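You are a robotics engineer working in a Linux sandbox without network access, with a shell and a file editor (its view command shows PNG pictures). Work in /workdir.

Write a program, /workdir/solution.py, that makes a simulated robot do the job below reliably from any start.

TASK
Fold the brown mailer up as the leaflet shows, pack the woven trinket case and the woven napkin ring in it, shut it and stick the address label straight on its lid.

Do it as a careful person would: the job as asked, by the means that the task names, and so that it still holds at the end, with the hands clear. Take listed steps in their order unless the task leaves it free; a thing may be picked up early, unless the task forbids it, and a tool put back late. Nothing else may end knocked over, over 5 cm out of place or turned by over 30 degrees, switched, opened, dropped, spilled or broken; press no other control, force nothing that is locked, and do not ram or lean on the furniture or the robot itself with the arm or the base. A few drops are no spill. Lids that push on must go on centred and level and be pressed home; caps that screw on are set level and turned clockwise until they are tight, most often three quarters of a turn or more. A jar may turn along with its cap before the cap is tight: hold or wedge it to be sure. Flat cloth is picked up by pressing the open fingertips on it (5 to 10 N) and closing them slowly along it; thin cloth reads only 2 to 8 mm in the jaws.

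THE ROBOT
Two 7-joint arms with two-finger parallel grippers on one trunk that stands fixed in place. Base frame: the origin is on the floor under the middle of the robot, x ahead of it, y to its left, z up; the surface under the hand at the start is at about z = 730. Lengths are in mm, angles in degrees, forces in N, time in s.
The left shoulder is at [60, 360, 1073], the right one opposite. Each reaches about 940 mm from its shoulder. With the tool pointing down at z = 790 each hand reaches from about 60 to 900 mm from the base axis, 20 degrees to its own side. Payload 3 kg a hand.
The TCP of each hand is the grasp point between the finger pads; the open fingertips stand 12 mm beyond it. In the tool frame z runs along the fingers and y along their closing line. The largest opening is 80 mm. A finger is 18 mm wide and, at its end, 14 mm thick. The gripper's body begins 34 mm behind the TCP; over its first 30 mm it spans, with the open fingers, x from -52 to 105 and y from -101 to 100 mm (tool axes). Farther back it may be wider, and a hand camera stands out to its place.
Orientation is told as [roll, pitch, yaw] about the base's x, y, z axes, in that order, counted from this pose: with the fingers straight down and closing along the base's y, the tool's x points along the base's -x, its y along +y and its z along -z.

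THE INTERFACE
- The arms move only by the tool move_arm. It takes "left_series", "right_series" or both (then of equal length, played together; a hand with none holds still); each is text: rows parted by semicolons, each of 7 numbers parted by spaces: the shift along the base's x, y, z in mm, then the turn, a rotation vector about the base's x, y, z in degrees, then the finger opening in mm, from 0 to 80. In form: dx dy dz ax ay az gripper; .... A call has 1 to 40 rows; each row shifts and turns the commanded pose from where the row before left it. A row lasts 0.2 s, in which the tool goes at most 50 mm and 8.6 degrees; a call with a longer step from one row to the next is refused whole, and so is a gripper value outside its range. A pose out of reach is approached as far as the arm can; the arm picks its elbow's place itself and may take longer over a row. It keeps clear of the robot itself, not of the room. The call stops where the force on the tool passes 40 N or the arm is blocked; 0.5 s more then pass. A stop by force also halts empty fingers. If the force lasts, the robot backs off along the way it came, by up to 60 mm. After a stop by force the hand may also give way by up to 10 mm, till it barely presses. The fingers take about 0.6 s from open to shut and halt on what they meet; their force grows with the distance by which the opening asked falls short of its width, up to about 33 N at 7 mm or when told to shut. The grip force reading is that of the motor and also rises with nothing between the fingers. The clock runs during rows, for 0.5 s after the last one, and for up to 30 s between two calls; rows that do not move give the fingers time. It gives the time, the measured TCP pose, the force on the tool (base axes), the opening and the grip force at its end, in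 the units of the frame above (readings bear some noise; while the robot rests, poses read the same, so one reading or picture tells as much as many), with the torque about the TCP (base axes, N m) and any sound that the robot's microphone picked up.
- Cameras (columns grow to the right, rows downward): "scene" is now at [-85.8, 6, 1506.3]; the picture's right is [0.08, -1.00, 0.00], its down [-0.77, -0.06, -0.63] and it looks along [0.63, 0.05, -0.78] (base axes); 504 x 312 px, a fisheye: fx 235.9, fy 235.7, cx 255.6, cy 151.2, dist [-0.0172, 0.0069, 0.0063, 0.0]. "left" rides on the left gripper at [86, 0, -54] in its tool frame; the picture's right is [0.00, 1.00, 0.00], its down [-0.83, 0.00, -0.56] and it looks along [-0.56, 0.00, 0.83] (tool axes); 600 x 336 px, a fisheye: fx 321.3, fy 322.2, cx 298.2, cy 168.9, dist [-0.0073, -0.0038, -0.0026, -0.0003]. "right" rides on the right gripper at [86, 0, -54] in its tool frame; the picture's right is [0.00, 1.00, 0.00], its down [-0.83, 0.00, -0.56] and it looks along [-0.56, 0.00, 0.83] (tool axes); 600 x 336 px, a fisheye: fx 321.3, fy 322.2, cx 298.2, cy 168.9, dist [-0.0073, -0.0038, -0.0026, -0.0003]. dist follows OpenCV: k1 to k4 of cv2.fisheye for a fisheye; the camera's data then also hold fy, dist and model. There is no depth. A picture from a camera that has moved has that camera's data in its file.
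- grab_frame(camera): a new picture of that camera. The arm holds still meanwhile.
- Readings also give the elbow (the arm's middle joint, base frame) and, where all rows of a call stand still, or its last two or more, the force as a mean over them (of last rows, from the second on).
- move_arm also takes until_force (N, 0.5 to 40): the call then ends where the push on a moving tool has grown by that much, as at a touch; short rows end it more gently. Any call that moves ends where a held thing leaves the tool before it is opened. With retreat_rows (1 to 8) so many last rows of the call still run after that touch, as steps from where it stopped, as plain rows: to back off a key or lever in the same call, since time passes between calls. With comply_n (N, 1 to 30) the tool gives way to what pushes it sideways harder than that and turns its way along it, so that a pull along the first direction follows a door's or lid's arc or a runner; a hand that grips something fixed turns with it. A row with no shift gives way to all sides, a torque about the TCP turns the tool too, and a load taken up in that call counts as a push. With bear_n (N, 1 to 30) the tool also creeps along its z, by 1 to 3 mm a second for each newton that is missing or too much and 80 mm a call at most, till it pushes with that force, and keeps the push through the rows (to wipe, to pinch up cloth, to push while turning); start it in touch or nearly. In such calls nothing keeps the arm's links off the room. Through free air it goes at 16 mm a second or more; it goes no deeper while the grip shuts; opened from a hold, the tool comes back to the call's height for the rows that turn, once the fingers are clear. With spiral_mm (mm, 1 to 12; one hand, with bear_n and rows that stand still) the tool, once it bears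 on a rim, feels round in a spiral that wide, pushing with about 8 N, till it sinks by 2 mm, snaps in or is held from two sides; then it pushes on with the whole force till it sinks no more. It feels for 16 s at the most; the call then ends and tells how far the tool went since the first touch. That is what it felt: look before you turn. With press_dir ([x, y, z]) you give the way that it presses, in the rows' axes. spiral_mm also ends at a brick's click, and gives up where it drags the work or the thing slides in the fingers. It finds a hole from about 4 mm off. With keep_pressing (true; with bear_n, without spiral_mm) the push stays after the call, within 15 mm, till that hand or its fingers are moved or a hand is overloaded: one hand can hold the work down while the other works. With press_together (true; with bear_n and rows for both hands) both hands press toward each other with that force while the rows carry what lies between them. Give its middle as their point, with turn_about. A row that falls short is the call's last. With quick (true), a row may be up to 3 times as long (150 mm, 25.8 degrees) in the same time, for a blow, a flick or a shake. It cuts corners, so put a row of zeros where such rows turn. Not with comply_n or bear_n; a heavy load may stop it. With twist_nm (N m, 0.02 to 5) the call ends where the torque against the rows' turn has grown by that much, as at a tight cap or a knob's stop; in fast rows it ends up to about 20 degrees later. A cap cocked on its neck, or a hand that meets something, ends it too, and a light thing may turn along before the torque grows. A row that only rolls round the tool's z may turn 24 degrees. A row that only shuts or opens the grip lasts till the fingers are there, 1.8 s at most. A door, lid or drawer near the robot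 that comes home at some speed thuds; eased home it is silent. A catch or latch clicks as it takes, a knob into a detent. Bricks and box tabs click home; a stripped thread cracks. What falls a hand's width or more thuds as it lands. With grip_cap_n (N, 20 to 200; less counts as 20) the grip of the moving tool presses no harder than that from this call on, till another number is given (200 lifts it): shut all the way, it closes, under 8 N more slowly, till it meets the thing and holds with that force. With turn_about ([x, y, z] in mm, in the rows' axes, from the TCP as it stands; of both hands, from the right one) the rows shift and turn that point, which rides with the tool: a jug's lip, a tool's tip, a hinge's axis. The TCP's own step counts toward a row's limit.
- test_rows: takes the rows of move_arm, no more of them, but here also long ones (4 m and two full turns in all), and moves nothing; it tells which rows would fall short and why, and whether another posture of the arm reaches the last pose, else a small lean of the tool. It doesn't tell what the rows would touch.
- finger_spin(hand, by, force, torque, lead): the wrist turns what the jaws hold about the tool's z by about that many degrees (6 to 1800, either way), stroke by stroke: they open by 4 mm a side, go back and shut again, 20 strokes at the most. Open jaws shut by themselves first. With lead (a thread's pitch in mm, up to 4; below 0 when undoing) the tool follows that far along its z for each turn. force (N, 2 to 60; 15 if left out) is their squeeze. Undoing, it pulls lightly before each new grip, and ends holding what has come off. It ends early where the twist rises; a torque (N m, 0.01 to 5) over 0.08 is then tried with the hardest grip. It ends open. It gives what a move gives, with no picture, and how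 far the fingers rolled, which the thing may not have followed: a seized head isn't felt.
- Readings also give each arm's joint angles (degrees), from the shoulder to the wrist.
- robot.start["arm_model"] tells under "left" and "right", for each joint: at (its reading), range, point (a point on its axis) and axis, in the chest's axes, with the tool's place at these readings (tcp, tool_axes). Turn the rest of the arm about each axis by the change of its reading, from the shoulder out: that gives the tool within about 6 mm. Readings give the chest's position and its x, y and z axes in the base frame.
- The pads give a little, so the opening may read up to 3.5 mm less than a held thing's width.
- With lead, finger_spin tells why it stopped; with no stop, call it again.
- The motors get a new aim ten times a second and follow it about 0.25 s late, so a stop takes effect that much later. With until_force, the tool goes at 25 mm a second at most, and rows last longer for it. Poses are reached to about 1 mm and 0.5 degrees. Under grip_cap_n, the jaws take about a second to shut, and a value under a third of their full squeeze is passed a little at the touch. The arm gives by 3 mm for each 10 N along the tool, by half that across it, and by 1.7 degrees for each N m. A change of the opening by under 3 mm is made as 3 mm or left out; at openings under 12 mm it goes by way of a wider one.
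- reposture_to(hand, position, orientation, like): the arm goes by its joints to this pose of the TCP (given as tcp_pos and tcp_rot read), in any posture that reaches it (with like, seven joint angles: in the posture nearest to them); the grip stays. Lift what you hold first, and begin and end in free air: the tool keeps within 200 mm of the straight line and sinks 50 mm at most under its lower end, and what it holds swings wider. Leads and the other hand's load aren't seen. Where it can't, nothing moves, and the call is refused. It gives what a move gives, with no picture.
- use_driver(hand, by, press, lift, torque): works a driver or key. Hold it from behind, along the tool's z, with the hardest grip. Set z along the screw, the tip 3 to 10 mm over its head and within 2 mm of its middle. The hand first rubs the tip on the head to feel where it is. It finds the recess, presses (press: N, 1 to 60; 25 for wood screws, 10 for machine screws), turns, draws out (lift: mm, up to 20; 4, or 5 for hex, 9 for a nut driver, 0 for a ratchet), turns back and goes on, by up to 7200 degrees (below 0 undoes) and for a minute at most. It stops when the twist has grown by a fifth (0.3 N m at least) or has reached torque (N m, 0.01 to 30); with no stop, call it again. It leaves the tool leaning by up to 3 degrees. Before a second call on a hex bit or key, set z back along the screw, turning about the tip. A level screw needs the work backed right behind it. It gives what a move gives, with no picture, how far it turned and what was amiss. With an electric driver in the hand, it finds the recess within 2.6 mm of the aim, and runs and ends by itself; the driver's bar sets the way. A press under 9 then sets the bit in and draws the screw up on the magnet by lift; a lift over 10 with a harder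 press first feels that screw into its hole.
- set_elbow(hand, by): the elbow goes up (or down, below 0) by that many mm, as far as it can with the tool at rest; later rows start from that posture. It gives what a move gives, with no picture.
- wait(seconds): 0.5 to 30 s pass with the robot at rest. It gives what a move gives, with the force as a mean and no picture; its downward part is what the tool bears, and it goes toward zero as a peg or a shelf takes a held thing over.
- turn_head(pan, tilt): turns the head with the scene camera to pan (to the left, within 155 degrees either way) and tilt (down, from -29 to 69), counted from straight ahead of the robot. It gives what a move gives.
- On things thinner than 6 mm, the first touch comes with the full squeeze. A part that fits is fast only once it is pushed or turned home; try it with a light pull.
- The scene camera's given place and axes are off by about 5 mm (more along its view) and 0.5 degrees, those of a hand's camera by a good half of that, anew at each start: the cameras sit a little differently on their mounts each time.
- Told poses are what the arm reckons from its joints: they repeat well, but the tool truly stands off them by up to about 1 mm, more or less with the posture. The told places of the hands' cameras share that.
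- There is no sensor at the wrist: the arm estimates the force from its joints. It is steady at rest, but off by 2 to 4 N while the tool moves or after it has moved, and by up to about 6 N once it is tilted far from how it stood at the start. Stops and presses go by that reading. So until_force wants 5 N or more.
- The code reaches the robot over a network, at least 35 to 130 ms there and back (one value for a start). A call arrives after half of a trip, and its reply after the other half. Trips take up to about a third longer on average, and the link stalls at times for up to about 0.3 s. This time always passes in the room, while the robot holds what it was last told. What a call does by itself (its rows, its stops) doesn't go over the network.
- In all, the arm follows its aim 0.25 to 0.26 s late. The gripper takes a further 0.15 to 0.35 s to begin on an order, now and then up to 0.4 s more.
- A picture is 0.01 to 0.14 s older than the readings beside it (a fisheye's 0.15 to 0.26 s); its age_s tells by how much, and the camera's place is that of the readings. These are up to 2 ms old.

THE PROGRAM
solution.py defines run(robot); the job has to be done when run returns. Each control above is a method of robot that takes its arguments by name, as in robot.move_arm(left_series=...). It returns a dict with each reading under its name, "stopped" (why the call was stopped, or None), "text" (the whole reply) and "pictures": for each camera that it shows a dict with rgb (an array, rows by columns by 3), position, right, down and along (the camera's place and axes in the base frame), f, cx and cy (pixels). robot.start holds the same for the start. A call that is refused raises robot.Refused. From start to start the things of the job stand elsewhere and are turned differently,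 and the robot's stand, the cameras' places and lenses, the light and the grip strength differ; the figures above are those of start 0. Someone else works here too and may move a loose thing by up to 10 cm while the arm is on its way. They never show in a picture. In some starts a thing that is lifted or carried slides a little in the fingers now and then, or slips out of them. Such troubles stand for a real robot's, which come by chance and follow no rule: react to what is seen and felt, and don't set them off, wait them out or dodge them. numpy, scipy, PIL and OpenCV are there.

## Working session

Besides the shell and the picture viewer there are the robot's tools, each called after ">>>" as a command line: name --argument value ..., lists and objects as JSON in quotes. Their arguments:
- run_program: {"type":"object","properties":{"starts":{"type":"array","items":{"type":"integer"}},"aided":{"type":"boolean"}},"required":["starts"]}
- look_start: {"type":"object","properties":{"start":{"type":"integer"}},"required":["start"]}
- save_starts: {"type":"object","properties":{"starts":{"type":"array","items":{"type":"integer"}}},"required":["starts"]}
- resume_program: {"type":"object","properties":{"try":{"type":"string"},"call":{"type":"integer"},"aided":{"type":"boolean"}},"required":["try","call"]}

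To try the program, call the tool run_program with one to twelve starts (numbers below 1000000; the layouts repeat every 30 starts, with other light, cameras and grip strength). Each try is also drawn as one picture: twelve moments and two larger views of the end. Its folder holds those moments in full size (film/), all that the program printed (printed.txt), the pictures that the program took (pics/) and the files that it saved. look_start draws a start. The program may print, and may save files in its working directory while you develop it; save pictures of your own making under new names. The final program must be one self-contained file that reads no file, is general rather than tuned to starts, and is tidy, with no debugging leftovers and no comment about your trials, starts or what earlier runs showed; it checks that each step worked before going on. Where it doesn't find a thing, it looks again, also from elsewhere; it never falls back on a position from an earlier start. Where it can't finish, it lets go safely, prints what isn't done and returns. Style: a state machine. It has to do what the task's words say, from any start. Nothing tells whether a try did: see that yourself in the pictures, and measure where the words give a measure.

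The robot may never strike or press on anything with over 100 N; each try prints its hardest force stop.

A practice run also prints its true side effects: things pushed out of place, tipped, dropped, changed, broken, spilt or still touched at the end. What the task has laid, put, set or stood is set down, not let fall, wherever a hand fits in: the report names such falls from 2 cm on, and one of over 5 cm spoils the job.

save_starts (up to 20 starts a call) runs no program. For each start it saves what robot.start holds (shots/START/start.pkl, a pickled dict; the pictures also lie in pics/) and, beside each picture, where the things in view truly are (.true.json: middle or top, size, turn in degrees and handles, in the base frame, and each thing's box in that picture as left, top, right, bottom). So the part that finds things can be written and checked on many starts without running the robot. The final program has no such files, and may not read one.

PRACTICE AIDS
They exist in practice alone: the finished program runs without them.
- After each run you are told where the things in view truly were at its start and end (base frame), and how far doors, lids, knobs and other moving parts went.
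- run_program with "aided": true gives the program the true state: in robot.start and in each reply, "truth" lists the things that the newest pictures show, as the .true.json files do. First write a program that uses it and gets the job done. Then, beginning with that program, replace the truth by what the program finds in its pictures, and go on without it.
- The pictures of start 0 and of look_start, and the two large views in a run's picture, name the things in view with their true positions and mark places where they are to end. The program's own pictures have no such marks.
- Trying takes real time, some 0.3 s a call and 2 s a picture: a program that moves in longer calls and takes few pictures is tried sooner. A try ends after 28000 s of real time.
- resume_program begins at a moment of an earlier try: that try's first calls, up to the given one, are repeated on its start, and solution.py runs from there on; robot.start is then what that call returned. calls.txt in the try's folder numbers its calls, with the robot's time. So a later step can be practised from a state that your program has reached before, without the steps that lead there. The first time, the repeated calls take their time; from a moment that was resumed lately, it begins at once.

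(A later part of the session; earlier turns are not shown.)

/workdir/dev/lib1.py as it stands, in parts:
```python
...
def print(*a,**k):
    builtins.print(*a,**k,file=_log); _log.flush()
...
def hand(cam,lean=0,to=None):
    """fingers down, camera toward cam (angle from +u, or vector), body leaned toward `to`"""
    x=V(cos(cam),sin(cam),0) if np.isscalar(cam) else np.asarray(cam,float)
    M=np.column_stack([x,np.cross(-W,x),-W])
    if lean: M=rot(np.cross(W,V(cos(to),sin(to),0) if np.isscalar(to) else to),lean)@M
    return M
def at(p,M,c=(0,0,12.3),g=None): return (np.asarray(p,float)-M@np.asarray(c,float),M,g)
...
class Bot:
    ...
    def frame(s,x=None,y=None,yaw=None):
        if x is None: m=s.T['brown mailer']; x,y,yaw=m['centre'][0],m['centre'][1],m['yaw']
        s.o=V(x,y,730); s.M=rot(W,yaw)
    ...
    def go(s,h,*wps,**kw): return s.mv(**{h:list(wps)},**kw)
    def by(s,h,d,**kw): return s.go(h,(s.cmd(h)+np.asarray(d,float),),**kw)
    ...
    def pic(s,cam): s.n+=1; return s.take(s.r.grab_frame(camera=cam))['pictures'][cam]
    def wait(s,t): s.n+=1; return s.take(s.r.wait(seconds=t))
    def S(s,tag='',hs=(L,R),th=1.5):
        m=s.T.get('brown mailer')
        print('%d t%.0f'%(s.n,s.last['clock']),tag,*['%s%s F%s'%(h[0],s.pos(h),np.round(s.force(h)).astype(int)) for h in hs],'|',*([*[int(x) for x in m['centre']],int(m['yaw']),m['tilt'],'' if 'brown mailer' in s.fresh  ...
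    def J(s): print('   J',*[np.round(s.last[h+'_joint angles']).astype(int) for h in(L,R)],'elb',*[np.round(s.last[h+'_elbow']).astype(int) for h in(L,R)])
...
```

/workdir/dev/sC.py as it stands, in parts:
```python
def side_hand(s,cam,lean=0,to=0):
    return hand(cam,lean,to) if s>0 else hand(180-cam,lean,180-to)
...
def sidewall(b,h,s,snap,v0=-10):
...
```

View /workdir/start0/pics/000_scene.png

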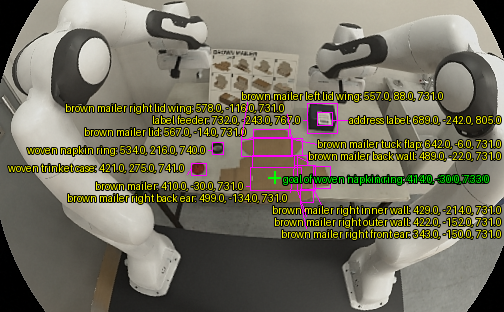

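View /workdir/runs/029_start0/film.png

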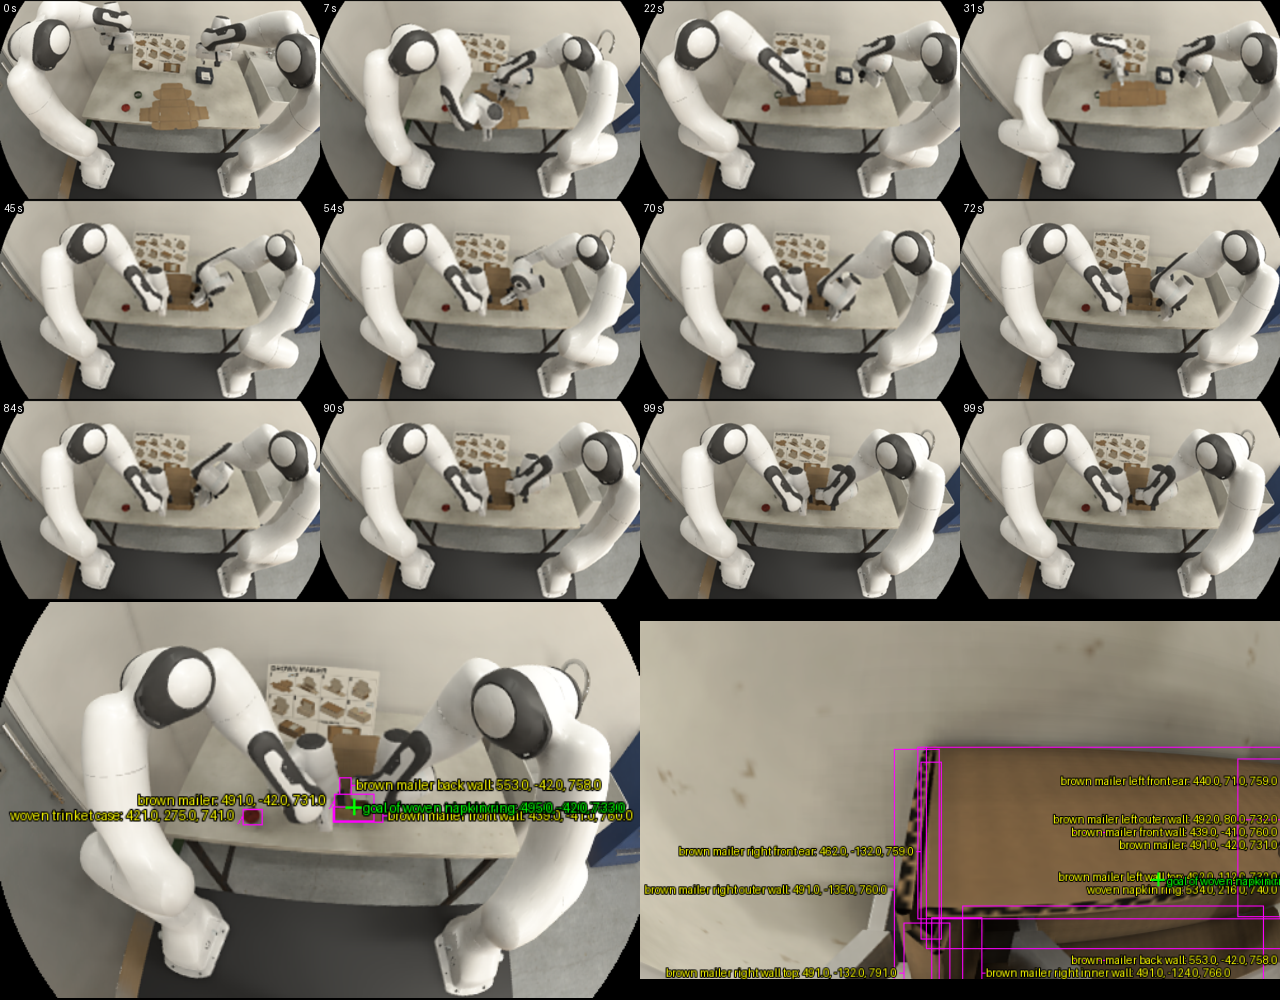

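View /workdir/runs/029_start0/pics/059_right.png

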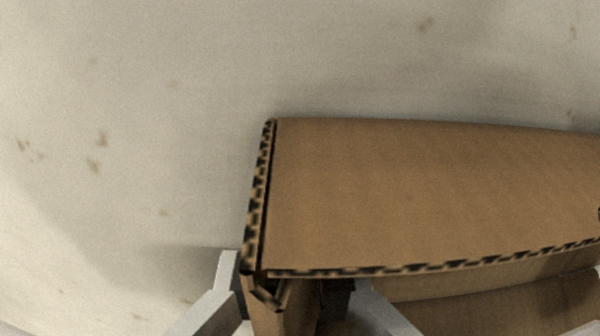

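```bash
cd /workdir; grep -n "wait(" dev/e*.py | cut -c1-170; ls runs; for r in 010 011 012 013 014; do for d in runs/${r}*; do echo == $d; (cat $d/log.txt 2>/dev/null || cat $d/printed.txt) | grep -i -E "hold|wait|rest|held" | cut -c1-200 | head -12; done; done
```

```text
dev/e10.py:34:    b.last=robot.wait(seconds=10); S('wait')
dev/e11.py:39:    b.last=robot.wait(seconds=5); S('wait')
dev/e12.py:24:    b.wait(5); b.S('wait'); b.J()
dev/e13.py:58:    b.wait(5); b.S('wait'); b.J()
dev/e15.py:58:    b.wait(5); b.S('wait'); b.J()
dev/e16.py:4:    b.wait(3); b.S('wait')
dev/e16.py:14:        if hold: b.wait(hold); b.S(' held',(R,))
dev/e16.py:17:        b.wait(2); b.S('   wait',())
dev/e18.py:15:        for k in range(0,hold,30): b.wait(min(30,hold))
dev/e18.py:19:    b.wait(30); b.S('   wait',())
dev/e19.py:15:    b.wait(1); S('wait')
dev/e19.py:41:        b.go(L,*[arc(t) for t in range(cur,top+1,5)]); b.wait(4); b.S('to%d'%top); 
dev/e5.py:32:    b.last=robot.wait(seconds=10); S('wait')
dev/e8.py:38:    b.last=robot.wait(seconds=10); S('wait')
dev/e9.py:28:    b.last=robot.wait(seconds=10); S('wait')
003_start0
004_start0
005_start0
006_start0
007_start0
008_start0
009_start0
010_start0
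011_start0
012_start6
013_start6
014_start5
014_start6
014_start9
015_start0
016_start0
016_start6
017_start6
018_start0
018_start6
019_start0
020_start6
020_start7
021_start0
022_start1
022_start6
022_start9
023_start1
023_start6
024_start0
025_start6
026_start6
027_start0
028_start0
029_start0
== runs/010_start0
hold Fr[-0.4 -0.1  2.2] r[235.   -0.3 150.7] | 410 -31 731 -84 0  
wait Fr[ 1.8 -0.5  2.1] r[ 71.1 -81.3  56.1] | 412 -32 732 -84 0  front=1.2 Lwing=0.2 Router=8.0 Rtop=-0.6
== runs/011_start0
hold Fr[-0.3 -0.7  1.9] r[  34.7 -125.2   80.3] | 410 -30 731 -84 0  
== runs/012_start6
hold Fr[-0.3 -0.2 -0.8] r[234.5  -0.8 150. ] | 512 32 731 -102 0  
wait Fr[-1.3  0.2 -0.3] r[21.  -0.6 75.2] | 514 36 731 -102 0  Router=0.4
== runs/013_start6
hold Fr[ 0.  -0.5 -0.9] r[234.8  -0.3 150.1] | 512 32 731 -102 0  
== runs/014_start5
hold Fr[ 1.6 -0.2 -2.3] Fl[-4.6  1.8 12.1] r[  -0.2 -115.4   13.3] | 486 19 731 -114 0  
== runs/014_start6
hold Fr[-3.4  0.5 -1.5] Fl[-7.2  2.4 10.6] r[  -0.1 -114.6   14.1] | 515 31 731 -102 0  
== runs/014_start9
hold Fr[-0.5  1.4  1.5] Fl[-0.7  1.7  7.2] r[   0.7 -114.7   13.5] | 489 33 731 -66 0  
```

```bash
cd /workdir; cat dev/e18.py; for d in runs/019_start0 runs/018_start0 runs/021_start0; do echo == $d; (cat $d/log.txt 2>/dev/null || cat $d/printed.txt) | cut -c1-170 | tail -32; done
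```

```text
def run(robot):
    b=Bot(robot); b.frame()
    H=hand(-90,40,90); P=hand(-90); face=(-9,0,12.3)
    b.by(L,(0,0,30)); H=hand(180)
    b.go(L,at((-60,40,80),hand(-90,20,135)),at((-170,0,60),H,g=60),at((-170,0,8),H)); b.go(L,at((-170,0,-3.5),H),step=1.5); b.frame(); b.S('hold'); b.J()
    v0=-51.5
    def pt(th,ov=10):
        if th<=90: return at((20,v0-57*cos(th)-1.4*sin(th),57*sin(th)-ov-max(0,th-40)*0.08),P,face)
        r=57-ov-4-(th-90)*0.05
        return at((20,v0-r*cos(th)-1.4*sin(th),1.4+r*sin(th)-1.4*cos(th)),P,face)
    cur=25
    for top,hold in[(93,0),(93,10),(93,30),(93,90),(135,0),(135,30),(135,60)]:
        b.go(R,*[pt(t) for t in np.linspace(cur,top,int((top-cur)/10)+1)[1:]]); b.S('to%d'%top,(R,))
        t0=time.time()
        for k in range(0,hold,30): b.wait(min(30,hold))
        if hold: b.S(' held %d real %.0f'%(hold,time.time()-t0),(R,))
        cur=max(20,top*0.5-10)
        b.go(R,*[pt(t) for t in np.linspace(top,cur,int((top-cur)/12)+1)[1:]]); b.S('   back to %d'%cur,(R,))
    b.wait(30); b.S('   wait',())
    b.by(R,(0,0,40)); b.go(R,at((20,-25,80),P),at((20,-25,40),P)); b.S('inside',(R,))
    for v in(-55,-65,-75):
        b.go(R,at((20,v,40),P,(9,0,12.3)),step=5); b.S('pushback %d'%v,(R,))
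        b.go(R,at((20,-35,40),P,(9,0,12.3)),step=10); b.S('  rel',(R,))
    b.pic('scene')
== runs/019_start0
4 t31 hold l[-21.1  97.3  17.5] F[-8 -5 31] r[   0.1 -116.6   23. ] F[1 0 2] | 414 -30 732 -84 0  front=33
5 t33 to70 r[ -0.8 -82.7  54.6] F[ 2 -6  4] | 415 -31 731 -84 0  front=67
6 t34    back to 20 r[  -0.  -114.8   20.6] F[0 0 3] | 415 -31 732 -84 0  front=34
7 t37    wait | 415 -31 732 -84 0  front=34
8 t39 to70 r[ -1.  -82.9  54.8] F[ 0 -7  3] | 415 -31 731 -84 0  front=67
9 t49  held r[ -0.8 -82.7  54.7] F[ 0 -6  3] | 415 -31 731 -84 0  front=67
10 t51    back to 20 r[   0.1 -114.5   21. ] F[0 1 2] | 415 -31 732 -84 0  front=36
11 t53    wait | 415 -31 732 -84 0  front=36
12 t56 to90 r[ -1.3 -63.3  55.6] F[ 2 -6  3] | 415 -31 732 -84 0  front=87
13 t58    back to 25 r[  -0.9 -112.8   26.3] F[0 1 2] | 415 -31 732 -84 0  front=42
14 t60    wait | 415 -31 732 -84 0  front=42
15 t62 to90 r[ -0.9 -63.5  55.9] F[ 0 -6  4] | 415 -31 732 -84 0  front=87
16 t73  held r[ -0.9 -62.8  55.4] F[ 1 -5  4] | 415 -31 732 -84 0  front=88
17 t74    back to 25 r[  -0.7 -112.5   26.1] F[0 0 3] | 415 -31 732 -84 0  front=50
18 t77    wait | 415 -31 732 -84 0  front=50
19 t80 to110 r[ -0.8 -48.9  53.2] F[ 0 -6  2] | 415 -31 734 -84 3  back=2.6 front=105
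20 t82    back to 35 r[  -0.7 -108.    34.6] F[0 0 2] | 415 -31 732 -84 1  front=54
21 t84    wait | 415 -31 732 -84 1  front=54
22 t88 to130 r[ -1.2 -35.7  46.5] F[ 0 -5  4] | 415 -31 731 -84 0  front=127
23 t90    back to 45 r[  -0.7 -102.2   42.1] F[-1  0  1] | 416 -31 732 -84 0  front=63
24 t92    wait | 416 -31 732 -84 0  front=63
25 t95 to130 r[ -0.3 -35.5  46.5] F[ 1 -4  4] | 416 -31 731 -84 0  front=128
26 t106  held r[ -0.3 -35.3  46.4] F[ 1 -3  4] | 416 -31 731 -84 0  front=128
27 t108    back to 45 r[  -0.5 -101.8   42. ] F[0 1 2] | 416 -31 732 -84 0  front=75
28 t110    wait | 416 -31 732 -84 0  front=75
29 t114 to150 r[ -1.1 -28.6  39.9] F[  4 -12  18] | 416 -31 731 -84 0  front=140 LfrontEar=-5.0 RfrontEar=-5.0
30 t116    back to 55 r[ -0.4 -94.2  47.7] F[1 1 2] | 416 -31 732 -84 0  front=78
31 t118    wait | 416 -31 732 -84 0  front=78
   !! ['stopped in row 16 (right hand): the force on the tool passed its limit at 44 N (the readings are from after the stop); the commanded pose is now the measured one'
32 t122 to170 r[ -1.  -27.5  38.4] F[ 1 -3  5] | 426 -31 731 -84 0  front=132
33 t124    back to 65 r[ -0.1 -85.9  52.3] F[1 1 2] | 426 -31 732 -84 0  front=80
34 t127    wait | 426 -31 732 -84 0  front=80
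== runs/018_start0
   J [ 22  39  16 110  18  64  31] [ 34  16  15 156 -25  10  67] elb [ 293  242 1269] [ 185 -251 1354]
4 t6 hold l[-20.3  10.9  17.5] F[-5 -4 18] r[   0.5 -127.8   51.7] F[1 0 2] | 410 -30 731 -84 0  
6 t10 pre l[-19.6  13.6  17.7] F[-1  3 15] r[   0.7 -114.2    0.3] F[  2 -12   3] | 413 -31 731 -84 0  
7 t11 to5 l[-19.6  13.6  17.7] F[-1  3 15] r[   0.6 -114.     2.7] F[ 2 -9 -1] | 413 -31 731 -84 0  front=2.3
8 t12 to10 l[-19.5  14.1  17.7] F[-1  4 15] r[   1.2 -112.9    7.7] F[ 2 -8 -2] | 413 -31 731 -84 0  front=7.4
9 t14 to20 l[-19.7  14.4  17.8] F[ 0  4 15] r[   0.9 -111.    17.8] F[ 3 -7 -4] | 414 -30 731 -84 0  front=18
10 t16 to40 l[-19.7  14.4  17.8] F[-1  4 15] r[   0.7 -102.9   34.9] F[ 1 -4 -3] | 414 -30 731 -84 0  front=37
11 t18 to60 l[-19.7  14.4  17.8] F[-1  4 15] r[  0.5 -90.7  48.7] F[ 0 -5 -3] | 414 -30 731 -84 0  front=55
12 t19    back to 25 l[-19.7  14.4  17.8] F[ 0  4 15] r[  -0.3 -111.9   21.9] F[1 0 2] | 414 -30 731 -84 0  front=24
13 t22 to80 l[-19.7  15.2  17.7] F[ 1  9 11] r[  0.5 -75.3  56.2] F[  0 -15   2] | 414 -30 731 -84 0  front=71
14 t23    back to 25 l[-19.6  14.9  17.6] F[-1  5 13] r[   0.9 -112.3   22.7] F[1 1 3] | 414 -30 731 -84 0  front=33
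17 t28 open l[-46.1 -52.4  36.4] F[-1  1  1] r[220.  -63.3 152. ] F[-1 -1  1] | 414 -30 732 -84 0  front=25
18 t30 shut l[-46.3 -52.2  36.4] F[-1  1  1] r[220.  -63.2 151.9] F[-1 -1  1] | 414 -30 732 -84 0  front=25
19 t31    open l[-46.3 -52.2  36.4] F[-1  1  1] r[220.  -63.2 151.9] F[-1 -1  1] | 414 -30 732 -84 0  front=25
20 t32 shut l[-46.3 -52.2  36.4] F[-1  1  1] r[220.  -63.2 151.9] F[-1 -1  1] | 414 -30 732 -84 0  front=25
21 t34 pin105 l[-45.6 -43.3  35.5] F[0 2 0] r[220.  -63.3 151.9] F[-1 -1  1] | 414 -30 732 -84 0  front=25
23 t36    open l[-46.1 -51.7  37.1] F[-1  2  1] r[220.  -63.2 151.9] F[0 0 2] | 414 -30 732 -84 0  front=25
24 t38 shut l[-46.  -51.7  37.1] F[-1  2  1] r[220.  -63.2 151.9] F[0 0 2] | 414 -30 732 -84 0  front=25
25 t40 pin115 l[-46.  -37.2  33.7] F[0 1 0] r[219.9 -63.1 151.9] F[ 1 -1  1] | 414 -30 732 -84 0  front=25
27 t44    open l[-45.9 -52.5  36.7] F[-1  2  0] r[220.  -63.2 151.9] F[ 0 -1  1] | 414 -30 732 -84 0  front=25
28 t45 shut l[-45.9 -52.5  36.7] F[-1  2  0] r[220.  -63.2 151.9] F[ 0 -1  1] | 414 -30 732 -84 0  front=25
29 t47 pin122 l[-46.3 -33.1  30.9] F[0 1 0] r[219.9 -63.3 152. ] F[ 1 -1  0] | 414 -30 732 -84 0  front=25
31 t51    open l[-46.1 -52.3  37. ] F[0 1 0] r[220.  -63.2 151.9] F[ 2 -1  0] | 414 -30 732 -84 0  front=25
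32 t56 wait l[-45.9 -52.3  37.1] F[1 1 0] r[220.  -63.2 151.9] F[1 0 0] | 414 -30 732 -84 0  front=25
   J [ 29  25  16 142 -26  15 -15] [ 12 -14   7 168   5  26 -81] elb [ 229  240 1325] [  59 -349 1399]
== runs/021_start0
3 t30 hold l[-170.9   -4.7   15. ] F[-6 -5 36] r[   0.1 -116.7   22. ] F[ 0 -1  0] | 414 -30 732 -84 0  front=33
   J [ 23  24   5 151 -26   5 -31] [ 38  23   8 152 -30   6  70] elb [ 246  274 1328] [ 208 -228 1332]
4 t32 to93 r[ 19.3 -60.4  57.2] F[ 0 -6  5] | 416 -30 732 -83 0  front=89
5 t34    back to 36 r[  19.8 -107.1   36.2] F[-1  0  2] | 416 -30 732 -83 0  front=42
6 t35 to93 r[ 18.9 -60.2  57.4] F[-1 -5  4] | 416 -30 732 -83 0  front=89
7 t46  held 10 real 17 r[ 19.2 -60.   57.4] F[-1 -4  3] | 416 -30 732 -83 0  front=89
8 t47    back to 36 r[  19.3 -107.1   36.1] F[0 1 3] | 416 -30 732 -83 0  front=51
9 t49 to93 r[ 19.4 -60.   57.5] F[-1 -6  4] | 416 -30 732 -83 0  front=89
10 t79  held 30 real 41 r[ 19.7 -60.1  57.2] F[ 0 -6  3] | 417 -31 732 -83 0  front=89
11 t81    back to 36 r[  19.4 -107.    36.2] F[1 1 2] | 417 -31 732 -83 0  front=51
12 t82 to93 r[ 19.4 -60.5  56.8] F[-1 -5  2] | 417 -31 732 -83 0  front=88
15 t174  held 90 real 123 r[ 19.9 -60.1  56.6] F[ 1 -4  0] | 418 -31 732 -83 0  front=87
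16 t175    back to 36 r[  19.5 -107.3   35.8] F[ 0 -1  1] | 418 -31 732 -83 0  front=51
17 t178 to135 r[ 19.7 -33.4  44.3] F[ 0 -5  3] | 418 -31 732 -83 0  front=129
18 t180    back to 57 r[ 19.5 -92.1  49.3] F[0 1 1] | 418 -31 732 -83 0  front=64
19 t181 to135 r[ 20.2 -33.4  43.8] F[ 0 -5  4] | 418 -31 732 -83 0  front=129
20 t212  held 30 real 42 r[ 20.2 -33.6  43.8] F[ 0 -4  4] | 419 -31 732 -83 0  front=129
21 t214    back to 57 r[ 20.1 -92.7  49.1] F[2 0 2] | 419 -31 732 -83 0  front=76
22 t216 to135 r[ 19.9 -33.2  44.5] F[ 1 -5  5] | 419 -31 732 -83 0  front=129
24 t277  held 60 real 86 r[ 20.  -33.1  44.1] F[ 1 -5  4] | 419 -31 732 -83 0  front=128
25 t279    back to 57 r[ 20.3 -92.3  49.3] F[1 0 2] | 419 -31 732 -83 0  front=76
26 t309    wait | 419 -31 732 -83 0  front=76
28 t311 inside r[ 20.  -24.5  52.5] F[ 0 -2  2] | 419 -31 732 -83 0  front=76
29 t313 pushback -55 r[ 19.9 -46.5  52.8] F[1 2 0] | 419 -31 732 -83 0  front=74
30 t314   rel r[ 19.9 -26.2  52.9] F[ 0 -3  2] | 419 -31 732 -83 0  front=74
31 t315 pushback -65 r[ 19.9 -56.7  52.8] F[1 1 1] | 419 -31 732 -83 0  front=61
32 t316   rel r[ 19.9 -25.8  52.8] F[ 0 -2  1] | 419 -31 732 -83 0  front=61
33 t319 pushback -75 r[ 20.  -66.6  53. ] F[1 0 0] | 419 -31 732 -83 0  front=51
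34 t320   rel r[ 19.6 -27.2  52.4] F[ 1 -3  1] | 419 -31 732 -83 0  front=61
```

```bash
cd /workdir/dev; cat > e25.py <<'E'
def main(b):
    b.frame(492,-39,-90); no=lambda t:0
    b.g[L]=0
    M=hand(80)
    b.go(R,at((200,0,120),hand(0),g=0),at((200,160,230),M),at((70,160,185),M)); b.S('behind'); b.J()
    b.go(R,at((70,61,190),M),step=12); b.pic('scene'); b.S('pushed')
    b.go(R,at((70,110,190),M),step=12); b.go(R,at((220,120,200),M),at((240,0,120),hand(0,25,0))); b.pic('scene'); b.S('released')
    sidewall(b,R,1,no)
    b.wait(1); b.S('w'); print(b.last['right_finger_gap'])
    M=side_hand(1,-90)
    for w,g in((16,10),(13,10),(10,10),(7,10),(7,5)):
        b.go(R,at((89.9,-10,w),M,g=g),(None,),(None,),step=2); b.S('press %d'%w); print(b.last['right_finger_gap'])
    b.pic('right'); b.pic('left')
    b.go(R,at((89.9,-10,18),M,g=30),(None,),(None,)); b.S('open')
    b.pic('right'); b.pic('left')
E
cat lib1.py sB.py sC.py e25.py > ../solution.py
```

```text
(no output)
```

>>> resume_program --try "029_start0" --call 30 --aided true

```text
start 0: the program ran to its end; ended at 121 s after 30 calls; force stops 0; side effects: order box front is still touched; order box right inner is still touched; order box right roll is still touched; picture: runs/030_start0/film.png
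truly, at the start (base frame, mm): brown mailer middle [410.0, -30.0, 731.0], turned -84.0 degrees; woven trinket case middle [421.0, 275.0, 741.0], turned -167.0 degrees; brown mailer inside top [414.0, -30.0, 733.0], turned -84.0 degrees; woven napkin ring middle [534.0, 216.0, 740.0], turned 26.0 degrees; address label middle [689.0, -242.0, 805.0], turned -92.0 degrees; label feeder middle [732.0, -243.0, 767.0], turned -92.0 degrees; brown mailer right lid wing middle [578.0, -116.0, 731.0], turned to 0.0 degrees (shut 90.0, open 0.0); brown mailer right back ear middle [499.0, -134.0, 731.0], turned to 0.0 degrees (shut 90.0, open 0.0); brown mailer right inner wall middle [429.0, -214.0, 731.0], turned to -0.0 degrees (shut 90.0, open 0.0); brown mailer right wall top middle [425.0, -183.0, 731.0], turned to -0.0 degrees (shut 90.0, open 0.0); brown mailer right outer wall middle [422.0, -152.0, 731.0], turned to -0.0 degrees (shut 90.0, open 0.0); brown mailer lid middle [567.0, -14.0, 731.0], turned to -0.0 degrees (shut 90.0, open 0.0); brown mailer tuck flap middle [642.0, -6.0, 731.0], turned to -0.0 degrees (shut 90.0, open 0.0); brown mailer back wall middle [489.0, -22.0, 731.0], turned to -0.0 degrees (shut 90.0, open 0.0); brown mailer right front ear middle [343.0, -150.0, 731.0], turned to -0.0 degrees (shut 90.0, open 0.0); brown mailer left lid wing middle [557.0, 88.0, 731.0], turned to 0.0 degrees (shut 90.0, open 0.0)
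truly, at the end (base frame, mm): brown mailer middle [491.0, -41.0, 731.0], turned -90.0 degrees; woven trinket case middle [421.0, 275.0, 741.0], turned -167.0 degrees; brown mailer inside top [495.0, -41.0, 733.0], turned -90.0 degrees; woven napkin ring middle [534.0, 216.0, 740.0], turned 26.0 degrees; brown mailer right outer wall middle [490.0, -134.0, 760.0], turned to 89.9 degrees (shut 90.0, open 0.0); brown mailer right inner wall middle [490.0, -121.0, 767.0], turned to 119.5 degrees (shut 90.0, open 0.0); brown mailer right front ear middle [461.0, -131.0, 759.0], turned to 89.5 degrees (shut 90.0, open 0.0); brown mailer right wall top middle [490.0, -132.0, 791.0], turned to 42.3 degrees (shut 90.0, open 0.0); brown mailer right back ear middle [526.0, -131.0, 763.0], turned to 89.4 degrees (shut 90.0, open 0.0); brown mailer left front ear middle [439.0, 72.0, 759.0], turned to -0.0 degrees (shut 90.0, open 0.0); brown mailer front wall middle [439.0, -41.0, 760.0], turned to 89.3 degrees (shut 90.0, open 0.0); brown mailer left outer wall middle [491.0, 81.0, 732.0], turned to 0.5 degrees (shut 90.0, open 0.0); brown mailer left wall top middle [491.0, 113.0, 732.0], turned to -0.0 degrees (shut 90.0, open 0.0); brown mailer back wall middle [549.0, -41.0, 759.0], turned to 76.5 degrees (shut 90.0, open 0.0); brown mailer left back ear middle [549.0, 71.0, 758.0], turned to 0.3 degrees (shut 90.0, open 0.0); brown mailer left inner wall middle [491.0, 144.0, 732.0], turned to -0.0 degrees (shut 90.0, open 0.0)
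truly, parts that move: brown mailer right lid wing turns from 90 (shut) to 0 (open) degrees: 0 at the start, -0.3 to 0.6 on the way, -0.3 at the end; brown mailer right back ear turns from 90 (shut) to 0 (open) degrees: 0 at the start, 0 to 133.8 on the way, 89.4 at the end; brown mailer right inner wall turns from 90 (shut) to 0 (open) degrees: -0 at the start, -0.1 to 122.9 on the way, 119.5 at the end; brown mailer right wall top turns from 90 (shut) to 0 (open) degrees: -0 at the start, -0.1 to 63.5 on the way, 42.3 at the end; brown mailer right outer wall turns from 90 (shut) to 0 (open) degrees: -0 at the start, -1 to 90.5 on the way, 89.9 at the end; brown mailer lid turns from 90 (shut) to 0 (open) degrees: -0 at the start, -0 to 6.1 on the way, 0.7 at the end; brown mailer tuck flap turns from 90 (shut) to 0 (open) degrees: -0 at the start, -0 to 0.1 on the way, 0.1 at the end; brown mailer back wall turns from 90 (shut) to 0 (open) degrees: -0 at the start, -0 to 138.7 on the way, 76.5 at the end
```

```bash
cd /workdir; ./dev/L 200 1
```

```text
16:09:39
== 030_start0
1 t76 behind l[-69.1 -53.4  40.3] F[0 2 6] r[ 70.3 161.  196.9] F[ 1 -1  0] | 491 -39 732 -90 0  back=70 front=89
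   J [  9  31  25 138 -24   9 -36] [  16   26    8  105   -4   50 -144] elb [ 277  290 1306] [ 261 -291 1321]
3 t78 pushed l[-69.1 -53.4  40.3] F[0 2 7] r[ 70.   61.1 202. ] F[1 1 2] | 491 -39 731 -90 0  back=90 front=89
6 t83 released l[-69.1 -53.4  40.3] F[0 1 8] r[246.1  -0.1 130.4] F[-1  1  1] | 491 -39 732 -90 0  back=79 front=89
8 t86 under l[-71.1 -53.3  83.5] F[-6  1  0] r[218.8 -23.8  18.8] F[ 6 -2  1] | 486 -37 753 -90 25  front=65 RbackEar=77 RfrontEar=87
9 t88 down l[-69.4 -53.1  40.2] F[-3 -1  6] r[217.3 -24.6  19. ] F[ 3 -1  2] | 491 -39 731 -90 0  back=73 front=90 RfrontEar=87 Rinner=4.5 Router=6.8 Rtop=4.9
10 t92 up l[-68.9 -53.1  40.2] F[-3  0  5] r[114.3 -24.9 103. ] F[ 2 -1  2] | 492 -39 731 -90 0  front=89 RbackEar=85 RfrontEar=88 Rinner=6.2 Router=78 Rtop=16
12 t99 turned l[-68.7 -53.3  40.2] F[-2 -2  6] r[225.8  -9.8  74. ] F[ 1 -1  2] | 491 -40 732 -90 0  back=73 front=89 RfrontEar=87 Router=40 Rtop=8
13 t102 vert l[-69.  -53.3  40.2] F[-2  0  3] r[140.6 -10.2 107. ] F[2 0 2] | 491 -39 731 -90 0  front=89 RbackEar=84 RfrontEar=88 Rinner=6.0 Router=76 Rtop=20
14 t103 r1 l[-69.2 -53.1  40.2] F[-3  1  4] r[101.   -9.8 104.3] F[ 4 -1  1] | 492 -39 732 -90 0  front=89 RbackEar=92 RfrontEar=90 Rinner=12 Router=90 Rtop=34
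15 t105 r2 l[-69.3 -53.2  40.2] F[-4  1  2] r[87.9 -9.8 76.8] F[2 0 5] | 492 -39 732 -90 0  front=89 RbackEar=98 RfrontEar=90 Rinner=24 Router=90 Rtop=64
16 t107 r3 l[-69.3 -53.2  40.1] F[-2  1  4] r[83.1 -9.2 48. ] F[ 1 -1  5] | 492 -39 731 -90 0  back=73 front=89 RbackEar=94 RfrontEar=89 Rinner=66 Router=90 Rtop=61
17 t108 r4 l[-67.9 -53.6  40.2] F[1 0 3] r[84.6 -9.5 35.9] F[-1  0  6] | 491 -40 731 -90 0  back=73 front=89 RbackEar=89 RfrontEar=89 Rinner=96 Router=88 Rtop=55
18 t109 r5 l[-66.4 -53.5  40. ] F[6 2 2] r[ 85.7 -10.   32.5] F[-4 -2  4] | 491 -42 731 -90 0  back=73 front=89 RbackEar=89 RfrontEar=89 Rinner=108 Router=89 Rtop=50
19 t110 r6 l[-66.9 -53.5  40. ] F[4 1 3] r[ 88.6 -10.1  32.4] F[-6 -1  4] | 491 -42 731 -90 0  back=73 front=89 RbackEar=89 RfrontEar=90 Rinner=117 Router=90 Rtop=51
20 t112 w l[-67.8 -53.7  39.9] F[3 1 4] r[89.9 -9.7 32.3] F[-1 -1  5] | 491 -41 731 -90 0  back=73 front=89 RbackEar=90 RfrontEar=90 Rinner=122 Router=90 Rtop=52
12.2
21 t113 press 16 l[-67.8 -53.7  39.9] F[3 1 4] r[89.9 -9.7 32.3] F[ 0 -3 13] | 491 -41 731 -90 0  back=74 front=89 RbackEar=90 RfrontEar=90 Rinner=123 Router=90 Rtop=51
12.2
22 t115 press 13 l[-67.8 -53.7  39.9] F[3 2 3] r[89.8 -9.6 32. ] F[ 1 -6 20] | 491 -41 731 -90 0  back=74 front=89 RbackEar=90 RfrontEar=90 Rinner=123 Router=90 Rtop=51
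12.2
23 t117 press 10 l[-67.9 -53.7  39.9] F[3 1 3] r[87.5 -8.8 30.5] F[ 0 -6 19] | 491 -41 731 -90 0  back=75 front=89 RbackEar=90 RfrontEar=90 Rinner=122 Router=90 Rtop=45
16.9
24 t118 press 7 l[-67.9 -53.7  39.9] F[3 1 4] r[87.6 -8.8 30.4] F[ 1 -8 26] | 491 -41 731 -90 0  back=76 front=89 RbackEar=90 RfrontEar=90 Rinner=123 Router=90 Rtop=45
16.6
25 t119 press 7 l[-67.9 -53.7  39.9] F[4 2 1] r[87.8 -8.7 30.3] F[ 1 -8 26] | 491 -41 731 -90 0  back=76 front=89 RbackEar=90 RfrontEar=90 Rinner=123 Router=90 Rtop=46
16.2
28 t120 open l[-67.6 -53.7  39.9] F[3 1 4] r[89.5 -9.7 30.6] F[-5 -1  4] | 491 -41 731 -90 0  back=76 front=89 RbackEar=89 RfrontEar=90 Rinner=120 Router=90 Rtop=42
```

```bash
cd /workdir; ls runs/030_start0/pics; python3 -c "
import cv2,glob,numpy as np
f=sorted(glob.glob('runs/030_start0/pics/*_right.png'))[-2:]+sorted(glob.glob('runs/030_start0/pics/*_left.png'))[-2:]
print(f)
I=[cv2.imread(x) for x in f]
cv2.imwrite('pics/a.png',np.vstack([np.hstack(I[:2]),np.hstack(I[2:])]))"
```

```text
044_scene.json
044_scene.png
048_scene.json
048_scene.png
073_right.json
073_right.png
074_left.json
074_left.png
076_right.json
076_right.png
077_left.json
077_left.png
['runs/030_start0/pics/073_right.png', 'runs/030_start0/pics/076_right.png', 'runs/030_start0/pics/074_left.png', 'runs/030_start0/pics/077_left.png']
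```

View /workdir/pics/a.png

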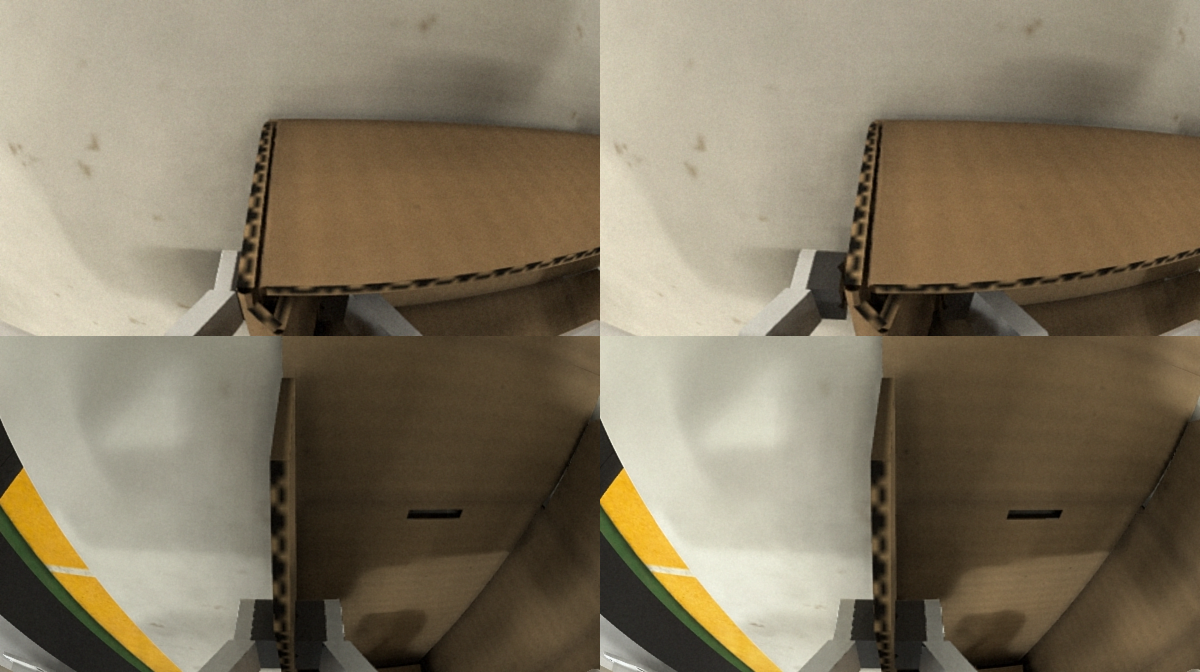

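```bash
cd /workdir/dev; tail -12 ../runs/030_start0/calls.txt; cat > e26.py <<'E'
def main(b):
    b.frame(491,-41,-90); no=lambda t:0
    b.g[L]=0; MR=side_hand(1,-90)
    def sq(w,g,tag):
        b.go(R,at((89.9,-10,w),MR,g=g),(None,),(None,),(None,),step=2); b.S(tag+' w%d g%d gap %.1f'%(w,g,b.last['right_finger_gap']))
    sq(19,0,'sq')
    b.go(L,(None,None,14)); b.S('Lopen')
    b.go(L,(None,None,60)); b.S('Lopen'); b.by(L,(-20,0,60))
    M=hand(100)
    b.go(L,at((-200,0,130),hand(180),g=0),at((-200,160,230),M),at((-70,160,185),M)); b.S('behind'); b.J()
    for v in(90,75,61,50,40):
        b.go(L,at((-70,v,188),M),step=8); b.S('push %d'%v)
    sq(19,14,'loose')
    b.go(L,at((-70,58,188),M),step=8); b.S('push')
    for w,g in((16,12),(13,12),(10,12),(10,0),(7,0)): sq(w,g,'press')
    b.pic('right')
    b.go(L,at((-70,110,190),M),step=12); b.S('rel')
    b.go(L,at((-200,120,200),M),at((-200,-60,120),hand(180)),at((-60,-120,100),hand(180,15,180)),at((-60,-120,35),hand(180,15,180))); b.pic('scene');b.S('front')
    for v in(-85,-78,-73,-70):
        b.go(L,at((-60,v,35),hand(180,15,180)),step=6); b.S('push %d'%v)
    for w,g in((10,12),(7,12),(7,0)): sq(w,g,'press')
    b.pic('right')
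    sq(20,30,'open')
E
cat lib1.py sB.py sC.py e26.py > ../solution.py
```

```text
49 110.1 s move_arm
50 111.7 s wait
51 113.2 s move_arm
52 114.6 s move_arm
53 116.6 s move_arm
54 118.0 s move_arm
55 119.1 s move_arm
56 119.2 s grab_frame
57 119.3 s grab_frame
58 120.4 s move_arm
59 120.5 s grab_frame
60 120.5 s grab_frame
```

>>> resume_program --try "030_start0" --call 50 --aided true

```text
start 0: the program ran to its end; ended at 157 s after 30 calls; force stops 0; side effects: order box right side is still touched; order box right inner is still touched; order box front is still touched; picture: runs/031_start0/film.png
truly, at the start (base frame, mm): brown mailer middle [410.0, -30.0, 731.0], turned -84.0 degrees; woven trinket case middle [421.0, 275.0, 741.0], turned -167.0 degrees; brown mailer inside top [414.0, -30.0, 733.0], turned -84.0 degrees; woven napkin ring middle [534.0, 216.0, 740.0], turned 26.0 degrees; address label middle [689.0, -242.0, 805.0], turned -92.0 degrees; label feeder middle [732.0, -243.0, 767.0], turned -92.0 degrees; brown mailer right lid wing middle [578.0, -116.0, 731.0], turned to 0.0 degrees (shut 90.0, open 0.0); brown mailer right back ear middle [499.0, -134.0, 731.0], turned to 0.0 degrees (shut 90.0, open 0.0); brown mailer right inner wall middle [429.0, -214.0, 731.0], turned to -0.0 degrees (shut 90.0, open 0.0); brown mailer right wall top middle [425.0, -183.0, 731.0], turned to -0.0 degrees (shut 90.0, open 0.0); brown mailer right outer wall middle [422.0, -152.0, 731.0], turned to -0.0 degrees (shut 90.0, open 0.0); brown mailer lid middle [567.0, -14.0, 731.0], turned to -0.0 degrees (shut 90.0, open 0.0); brown mailer tuck flap middle [642.0, -6.0, 731.0], turned to -0.0 degrees (shut 90.0, open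 0.0); brown mailer back wall middle [489.0, -22.0, 731.0], turned to -0.0 degrees (shut 90.0, open 0.0); brown mailer right front ear middle [343.0, -150.0, 731.0], turned to -0.0 degrees (shut 90.0, open 0.0); brown mailer left lid wing middle [557.0, 88.0, 731.0], turned to 0.0 degrees (shut 90.0, open 0.0)
truly, at the end (base frame, mm): brown mailer middle [498.0, -50.0, 732.0], turned -96.0 degrees; woven trinket case middle [421.0, 275.0, 741.0], turned -167.0 degrees; brown mailer inside top [502.0, -51.0, 733.0], turned -96.0 degrees; woven napkin ring middle [534.0, 216.0, 740.0], turned 26.0 degrees; brown mailer right inner wall middle [490.0, -128.0, 767.0], turned to 108.3 degrees (shut 90.0, open 0.0); brown mailer right outer wall middle [488.0, -143.0, 760.0], turned to 89.3 degrees (shut 90.0, open 0.0); brown mailer right front ear middle [453.0, -136.0, 763.0], turned to 89.2 degrees (shut 90.0, open 0.0); brown mailer right wall top middle [489.0, -141.0, 791.0], turned to 49.9 degrees (shut 90.0, open 0.0); brown mailer right back ear middle [523.0, -143.0, 762.0], turned to 89.3 degrees (shut 90.0, open 0.0); brown mailer left front ear middle [453.0, 68.0, 758.0], turned to -0.0 degrees (shut 90.0, open 0.0); brown mailer front wall middle [440.0, -44.0, 759.0], turned to 76.1 degrees (shut 90.0, open 0.0); brown mailer back wall middle [555.0, -56.0, 760.0], turned to 79.9 degrees (shut 90.0, open 0.0); brown mailer left outer wall middle [511.0, 71.0, 732.0], turned to 0.1 degrees (shut 90.0, open 0.0); brown mailer left wall top middle [515.0, 103.0, 732.0], turned to -0.0 degrees (shut 90.0, open 0.0); brown mailer lid middle [561.0, -57.0, 838.0], turned to 7.7 degrees (shut 90.0, open 0.0); brown mailer left back ear middle [566.0, 56.0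, 758.0], turned to 0.3 degrees (shut 90.0, open 0.0)
truly, parts that move: brown mailer right lid wing turns from 90 (shut) to 0 (open) degrees: 0 at the start, -0.3 to 0 on the way, -0.3 at the end; brown mailer right back ear turns from 90 (shut) to 0 (open) degrees: 0 at the start, 0 to 97.7 on the way, 89.3 at the end; brown mailer right inner wall turns from 90 (shut) to 0 (open) degrees: -0 at the start, -0.1 to 123.5 on the way, 108.3 at the end; brown mailer right wall top turns from 90 (shut) to 0 (open) degrees: -0 at the start, -0.1 to 69.1 on the way, 49.9 at the end; brown mailer right outer wall turns from 90 (shut) to 0 (open) degrees: -0 at the start, -0 to 90.5 on the way, 89.3 at the end; brown mailer lid turns from 90 (shut) to 0 (open) degrees: -0 at the start, -0 to 23.3 on the way, 7.7 at the end; brown mailer tuck flap turns from 90 (shut) to 0 (open) degrees: -0 at the start, -0 to 2.7 on the way, 1.5 at the end; brown mailer back wall turns from 90 (shut) to 0 (open) degrees: -0 at the start, -0 to 89.9 on the way, 79.9 at the end
```

```bash
cd /workdir; ./dev/L 220 1
```

```text
16:17:57
== 031_start0
1 t114 sq w19 g0 gap 9.0 l[-69.8 -52.6  40.1] F[3 1 4] r[89.3 -9.4 31.9] F[-2  1  2] | 490 -41 731 -90 0  back=74 front=89 RbackEar=90 RfrontEar=90 Rinner=124 Router=90 Rtop=55
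2 t116 Lopen l[-69.5 -53.2  40.2] F[ 0  2 -1] r[90.1 -9.6 31.9] F[0 1 3] | 490 -42 731 -90 0  back=74 front=89 RbackEar=90 RfrontEar=90 Rinner=123 Router=90 Rtop=56
3 t117 Lopen l[-69.5 -53.2  40.2] F[ 0  2 -1] r[90.1 -9.6 31.9] F[0 0 3] | 490 -42 732 -90 0  back=75 front=89 RbackEar=90 RfrontEar=90 Rinner=123 Router=90 Rtop=56
5 t122 behind l[-71.7 160.5 195.3] F[-2  2 -1] r[90.  -9.7 31.8] F[0 0 4] | 489 -41 732 -90 0  back=76 front=89 RbackEar=90 RfrontEar=90 Rinner=123 Router=90 Rtop=57
   J [  -5   40   42   95  -31   58 -123] [ 38  27  -7 139  11  15  20] elb [ 313  328 1278] [ 236 -236 1318]
6 t124 push 90 l[-71.   90.8 199. ] F[ 0  3 -1] r[90.1 -9.6 31.8] F[ 0 -1  4] | 489 -41 732 -90 0  back=77 front=89 lid=5.8 RbackEar=90 RfrontEar=90 Rinner=122 Router=90 Rtop=57
7 t125 push 75 l[-71.1  76.  198.6] F[-2  2  0] r[90.1 -9.7 31.8] F[ 1 -1  3] | 489 -41 732 -90 0  back=77 front=89 lid=11 RbackEar=90 RfrontEar=90 Rinner=122 Router=90 Rtop=57 tuck=1.7
8 t126 push 61 l[-71.2  61.3 198.8] F[-1  4  0] r[90.  -9.8 31.9] F[ 0 -1  4] | 488 -41 732 -89 0  back=77 front=89 lid=16 RbackEar=90 RfrontEar=90 Rinner=122 Router=90 Rtop=57 tuck=2.7
9 t127 push 50 l[-71.2  49.9 198.5] F[ 2  2 -1] r[89.9 -9.9 32. ] F[ 1 -3  4] | 488 -41 732 -89 0  back=78 front=89 lid=20 RbackEar=90 RfrontEar=90 Rinner=122 Router=90 Rtop=57 tuck=2.7
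10 t128 push 40 l[-71.6  41.  197.9] F[ 1  6 -2] r[89.6 -9.8 32.1] F[ 0 -2  2] | 487 -41 732 -88 0  back=78 front=89 lid=23 RbackEar=90 RfrontEar=90 Rinner=122 Router=90 Rtop=58 tuck=2.7
11 t130 loose w19 g14 gap 14.8 l[-71.3  40.3 198.4] F[ 0  4 -1] r[90.8 -9.6 31.6] F[ 1 -1  3] | 482 -44 732 -85 0  back=78 front=80 lid=19 RbackEar=90 RfrontEar=90 Rinner=121 Router=90 Rtop=53 tuck=2.7
12 t131 push l[-71.5  58.2 198.8] F[ 0  0 -2] r[90.8 -9.7 31.3] F[ 1 -1  2] | 482 -44 731 -85 0  back=79 front=80 lid=11 RbackEar=90 RfrontEar=90 Rinner=120 Router=90 Rtop=53 tuck=2.1
13 t132 press w16 g12 gap 13.0 l[-71.6  58.2 199. ] F[-1  0 -2] r[90.8 -9.2 29.8] F[ 2 -2  6] | 482 -43 731 -85 0  back=79 front=80 lid=11 RbackEar=90 RfrontEar=90 Rinner=120 Router=90 Rtop=55 tuck=2.0
14 t134 press w13 g12 gap 12.6 l[-71.6  58.  199.1] F[-1  0 -2] r[90.7 -9.  29.4] F[ 1 -4 12] | 482 -43 731 -85 0  back=79 front=80 lid=11 RbackEar=90 RfrontEar=90 Rinner=120 Router=90 Rtop=56 tuck=2.0
15 t135 press w10 g12 gap 12.6 l[-71.6  57.9 199.2] F[-1  0 -2] r[90.7 -8.7 29.1] F[ 3 -5 18] | 482 -43 731 -85 0  back=80 front=80 lid=10 RbackEar=90 RfrontEar=90 Rinner=119 Router=90 Rtop=57 tuck=1.9
16 t137 press w10 g0 gap 9.0 l[-71.6  58.1 199.2] F[-1  1 -2] r[89.6 -8.6 29.1] F[ 1 -3 19] | 487 -41 732 -88 0  back=80 front=80 lid=14 RbackEar=90 RfrontEar=90 Rinner=120 Router=90 Rtop=59 tuck=1.9
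17 t139 press w7 g0 gap 8.6 l[-71.6  57.9 199.1] F[ 0  1 -2] r[89.5 -8.5 29. ] F[ 3 -6 26] | 488 -41 732 -88 0  back=80 front=80 lid=14 RbackEar=90 RfrontEar=90 Rinner=120 Router=90 Rtop=60 tuck=1.9
19 t140 rel l[-71.5 109.7 200.8] F[-1  0  0] r[89.4 -8.4 29. ] F[ 2 -4 27] | 488 -40 732 -89 0  back=80 front=80 lid=8 RbackEar=90 RfrontEar=90 Rinner=120 Router=90 Rtop=60
21 t145 front l[ -63.7 -120.3   45. ] F[0 0 0] r[89.1 -8.2 28.9] F[ 2 -5 27] | 489 -40 731 -89 0  back=80 front=80 lid=8 RbackEar=90 RfrontEar=90 Rinner=119 Router=90 Rtop=60
22 t147 push -85 l[-64.5 -85.3  45.6] F[ 0 -1  0] r[89.1 -7.9 28.9] F[ 1 -1 24] | 489 -40 731 -89 0  back=80 front=80 lid=8 RbackEar=90 RfrontEar=90 Rinner=119 Router=90 Rtop=60
23 t148 push -78 l[-65.1 -80.4  45.9] F[-2 -4  3] r[88.9 -7.3 28.9] F[ 3 -2 26] | 492 -40 731 -91 0  back=80 front=80 lid=8 RbackEar=90 RfrontEar=90 Rinner=119 Router=90 Rtop=61
24 t148 push -73 l[-65.4 -76.4  45.8] F[-3 -7  3] r[89.2 -6.6 29. ] F[ 2  2 22] | 494 -41 731 -92 0  back=80 front=80 lid=8 RbackEar=90 RfrontEar=90 Rinner=119 Router=90 Rtop=61
25 t149 push -70 l[-65.7 -73.   45.9] F[-7 -8  3] r[89.6 -6.2 29. ] F[ 2  0 22] | 496 -41 731 -93 0  back=80 front=80 lid=8 RbackEar=90 RfrontEar=90 Rinner=119 Router=90 Rtop=61
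26 t151 press w10 g12 gap 11.9 l[-64.6 -70.8  46. ] F[-2 -3  2] r[89.6 -6.4 28.6] F[ 1  3 15] | 496 -41 731 -93 0  back=81 front=83 lid=8 RbackEar=90 RfrontEar=90 Rinner=114 Router=90 Rtop=65
27 t152 press w7 g12 gap 11.9 l[-64.5 -70.8  45.9] F[-1 -3  1] r[89.  -6.3 28.1] F[ 2 -1 21] | 496 -41 731 -93 0  back=81 front=83 lid=8 RbackEar=90 RfrontEar=90 Rinner=110 Router=90 Rtop=68
28 t154 press w7 g0 gap 9.4 l[-64.4 -70.9  45.7] F[-1 -3  1] r[88.9 -6.2 28.2] F[ 2  0 22] | 496 -41 731 -93 0  back=81 front=83 lid=8.0 RbackEar=90 RfrontEar=90 Rinner=111 Router=90 Rtop=69
30 t157 open w20 g30 gap 28.1 l[-63.8 -70.2  45.1] F[ 0 -1 -2] r[89.8 -9.5 32.3] F[0 0 1] | 498 -50 731 -96 0  back=80 front=76 lid=7.7 RbackEar=89 RfrontEar=89 Rinner=108 Router=89 Rtop=50
```

```bash
cd /workdir/dev; cat > e27.py <<'E'
def main(b):
    b.frame(491,-41,-90); no=lambda t:0
    b.g[L]=0; MR=side_hand(1,-90)
    def P(w,g,v=5,u=89.9,M=MR): return at((u,v,w),M,g=g)
    def S(t): b.S(t+' gap %.1f'%b.last['right_finger_gap'],(R,)); 
    b.go(R,P(22,16,-10),(None,),(None,),P(22,16,-2),P(9,16,-2),step=3); S('press')
    for k in range(3):
        b.go(R,*([P(9,6,-2)]*3+[P(9,22,-2)]*3)*3,*[P(9,12,-2)]*3); S('jaws')
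    for k in range(2):
        b.go(R,*([P(9,12,-2,86)]*2+[P(9,12,-2,94)]*2)*5,*[P(9,12,-2)]*2); S('u')
    for k in range(2):
        b.go(R,*([P(20,12,-2)]*2+[P(8,12,-2)]*2)*5); S('w')
    for k in range(2):
        b.go(R,*([P(9,12,-8)]*2+[P(9,12,2)]*2)*5,*[P(9,12,-2)]*2); S('v')
    b.go(R,*[P(6,0,-2)]*4); S('shut')
    b.pic('right')
    b.go(R,*[P(20,30,-2)]*4); S('open')
E
cat lib1.py sB.py sC.py e27.py > ../solution.py
```

```text
(no output)
```

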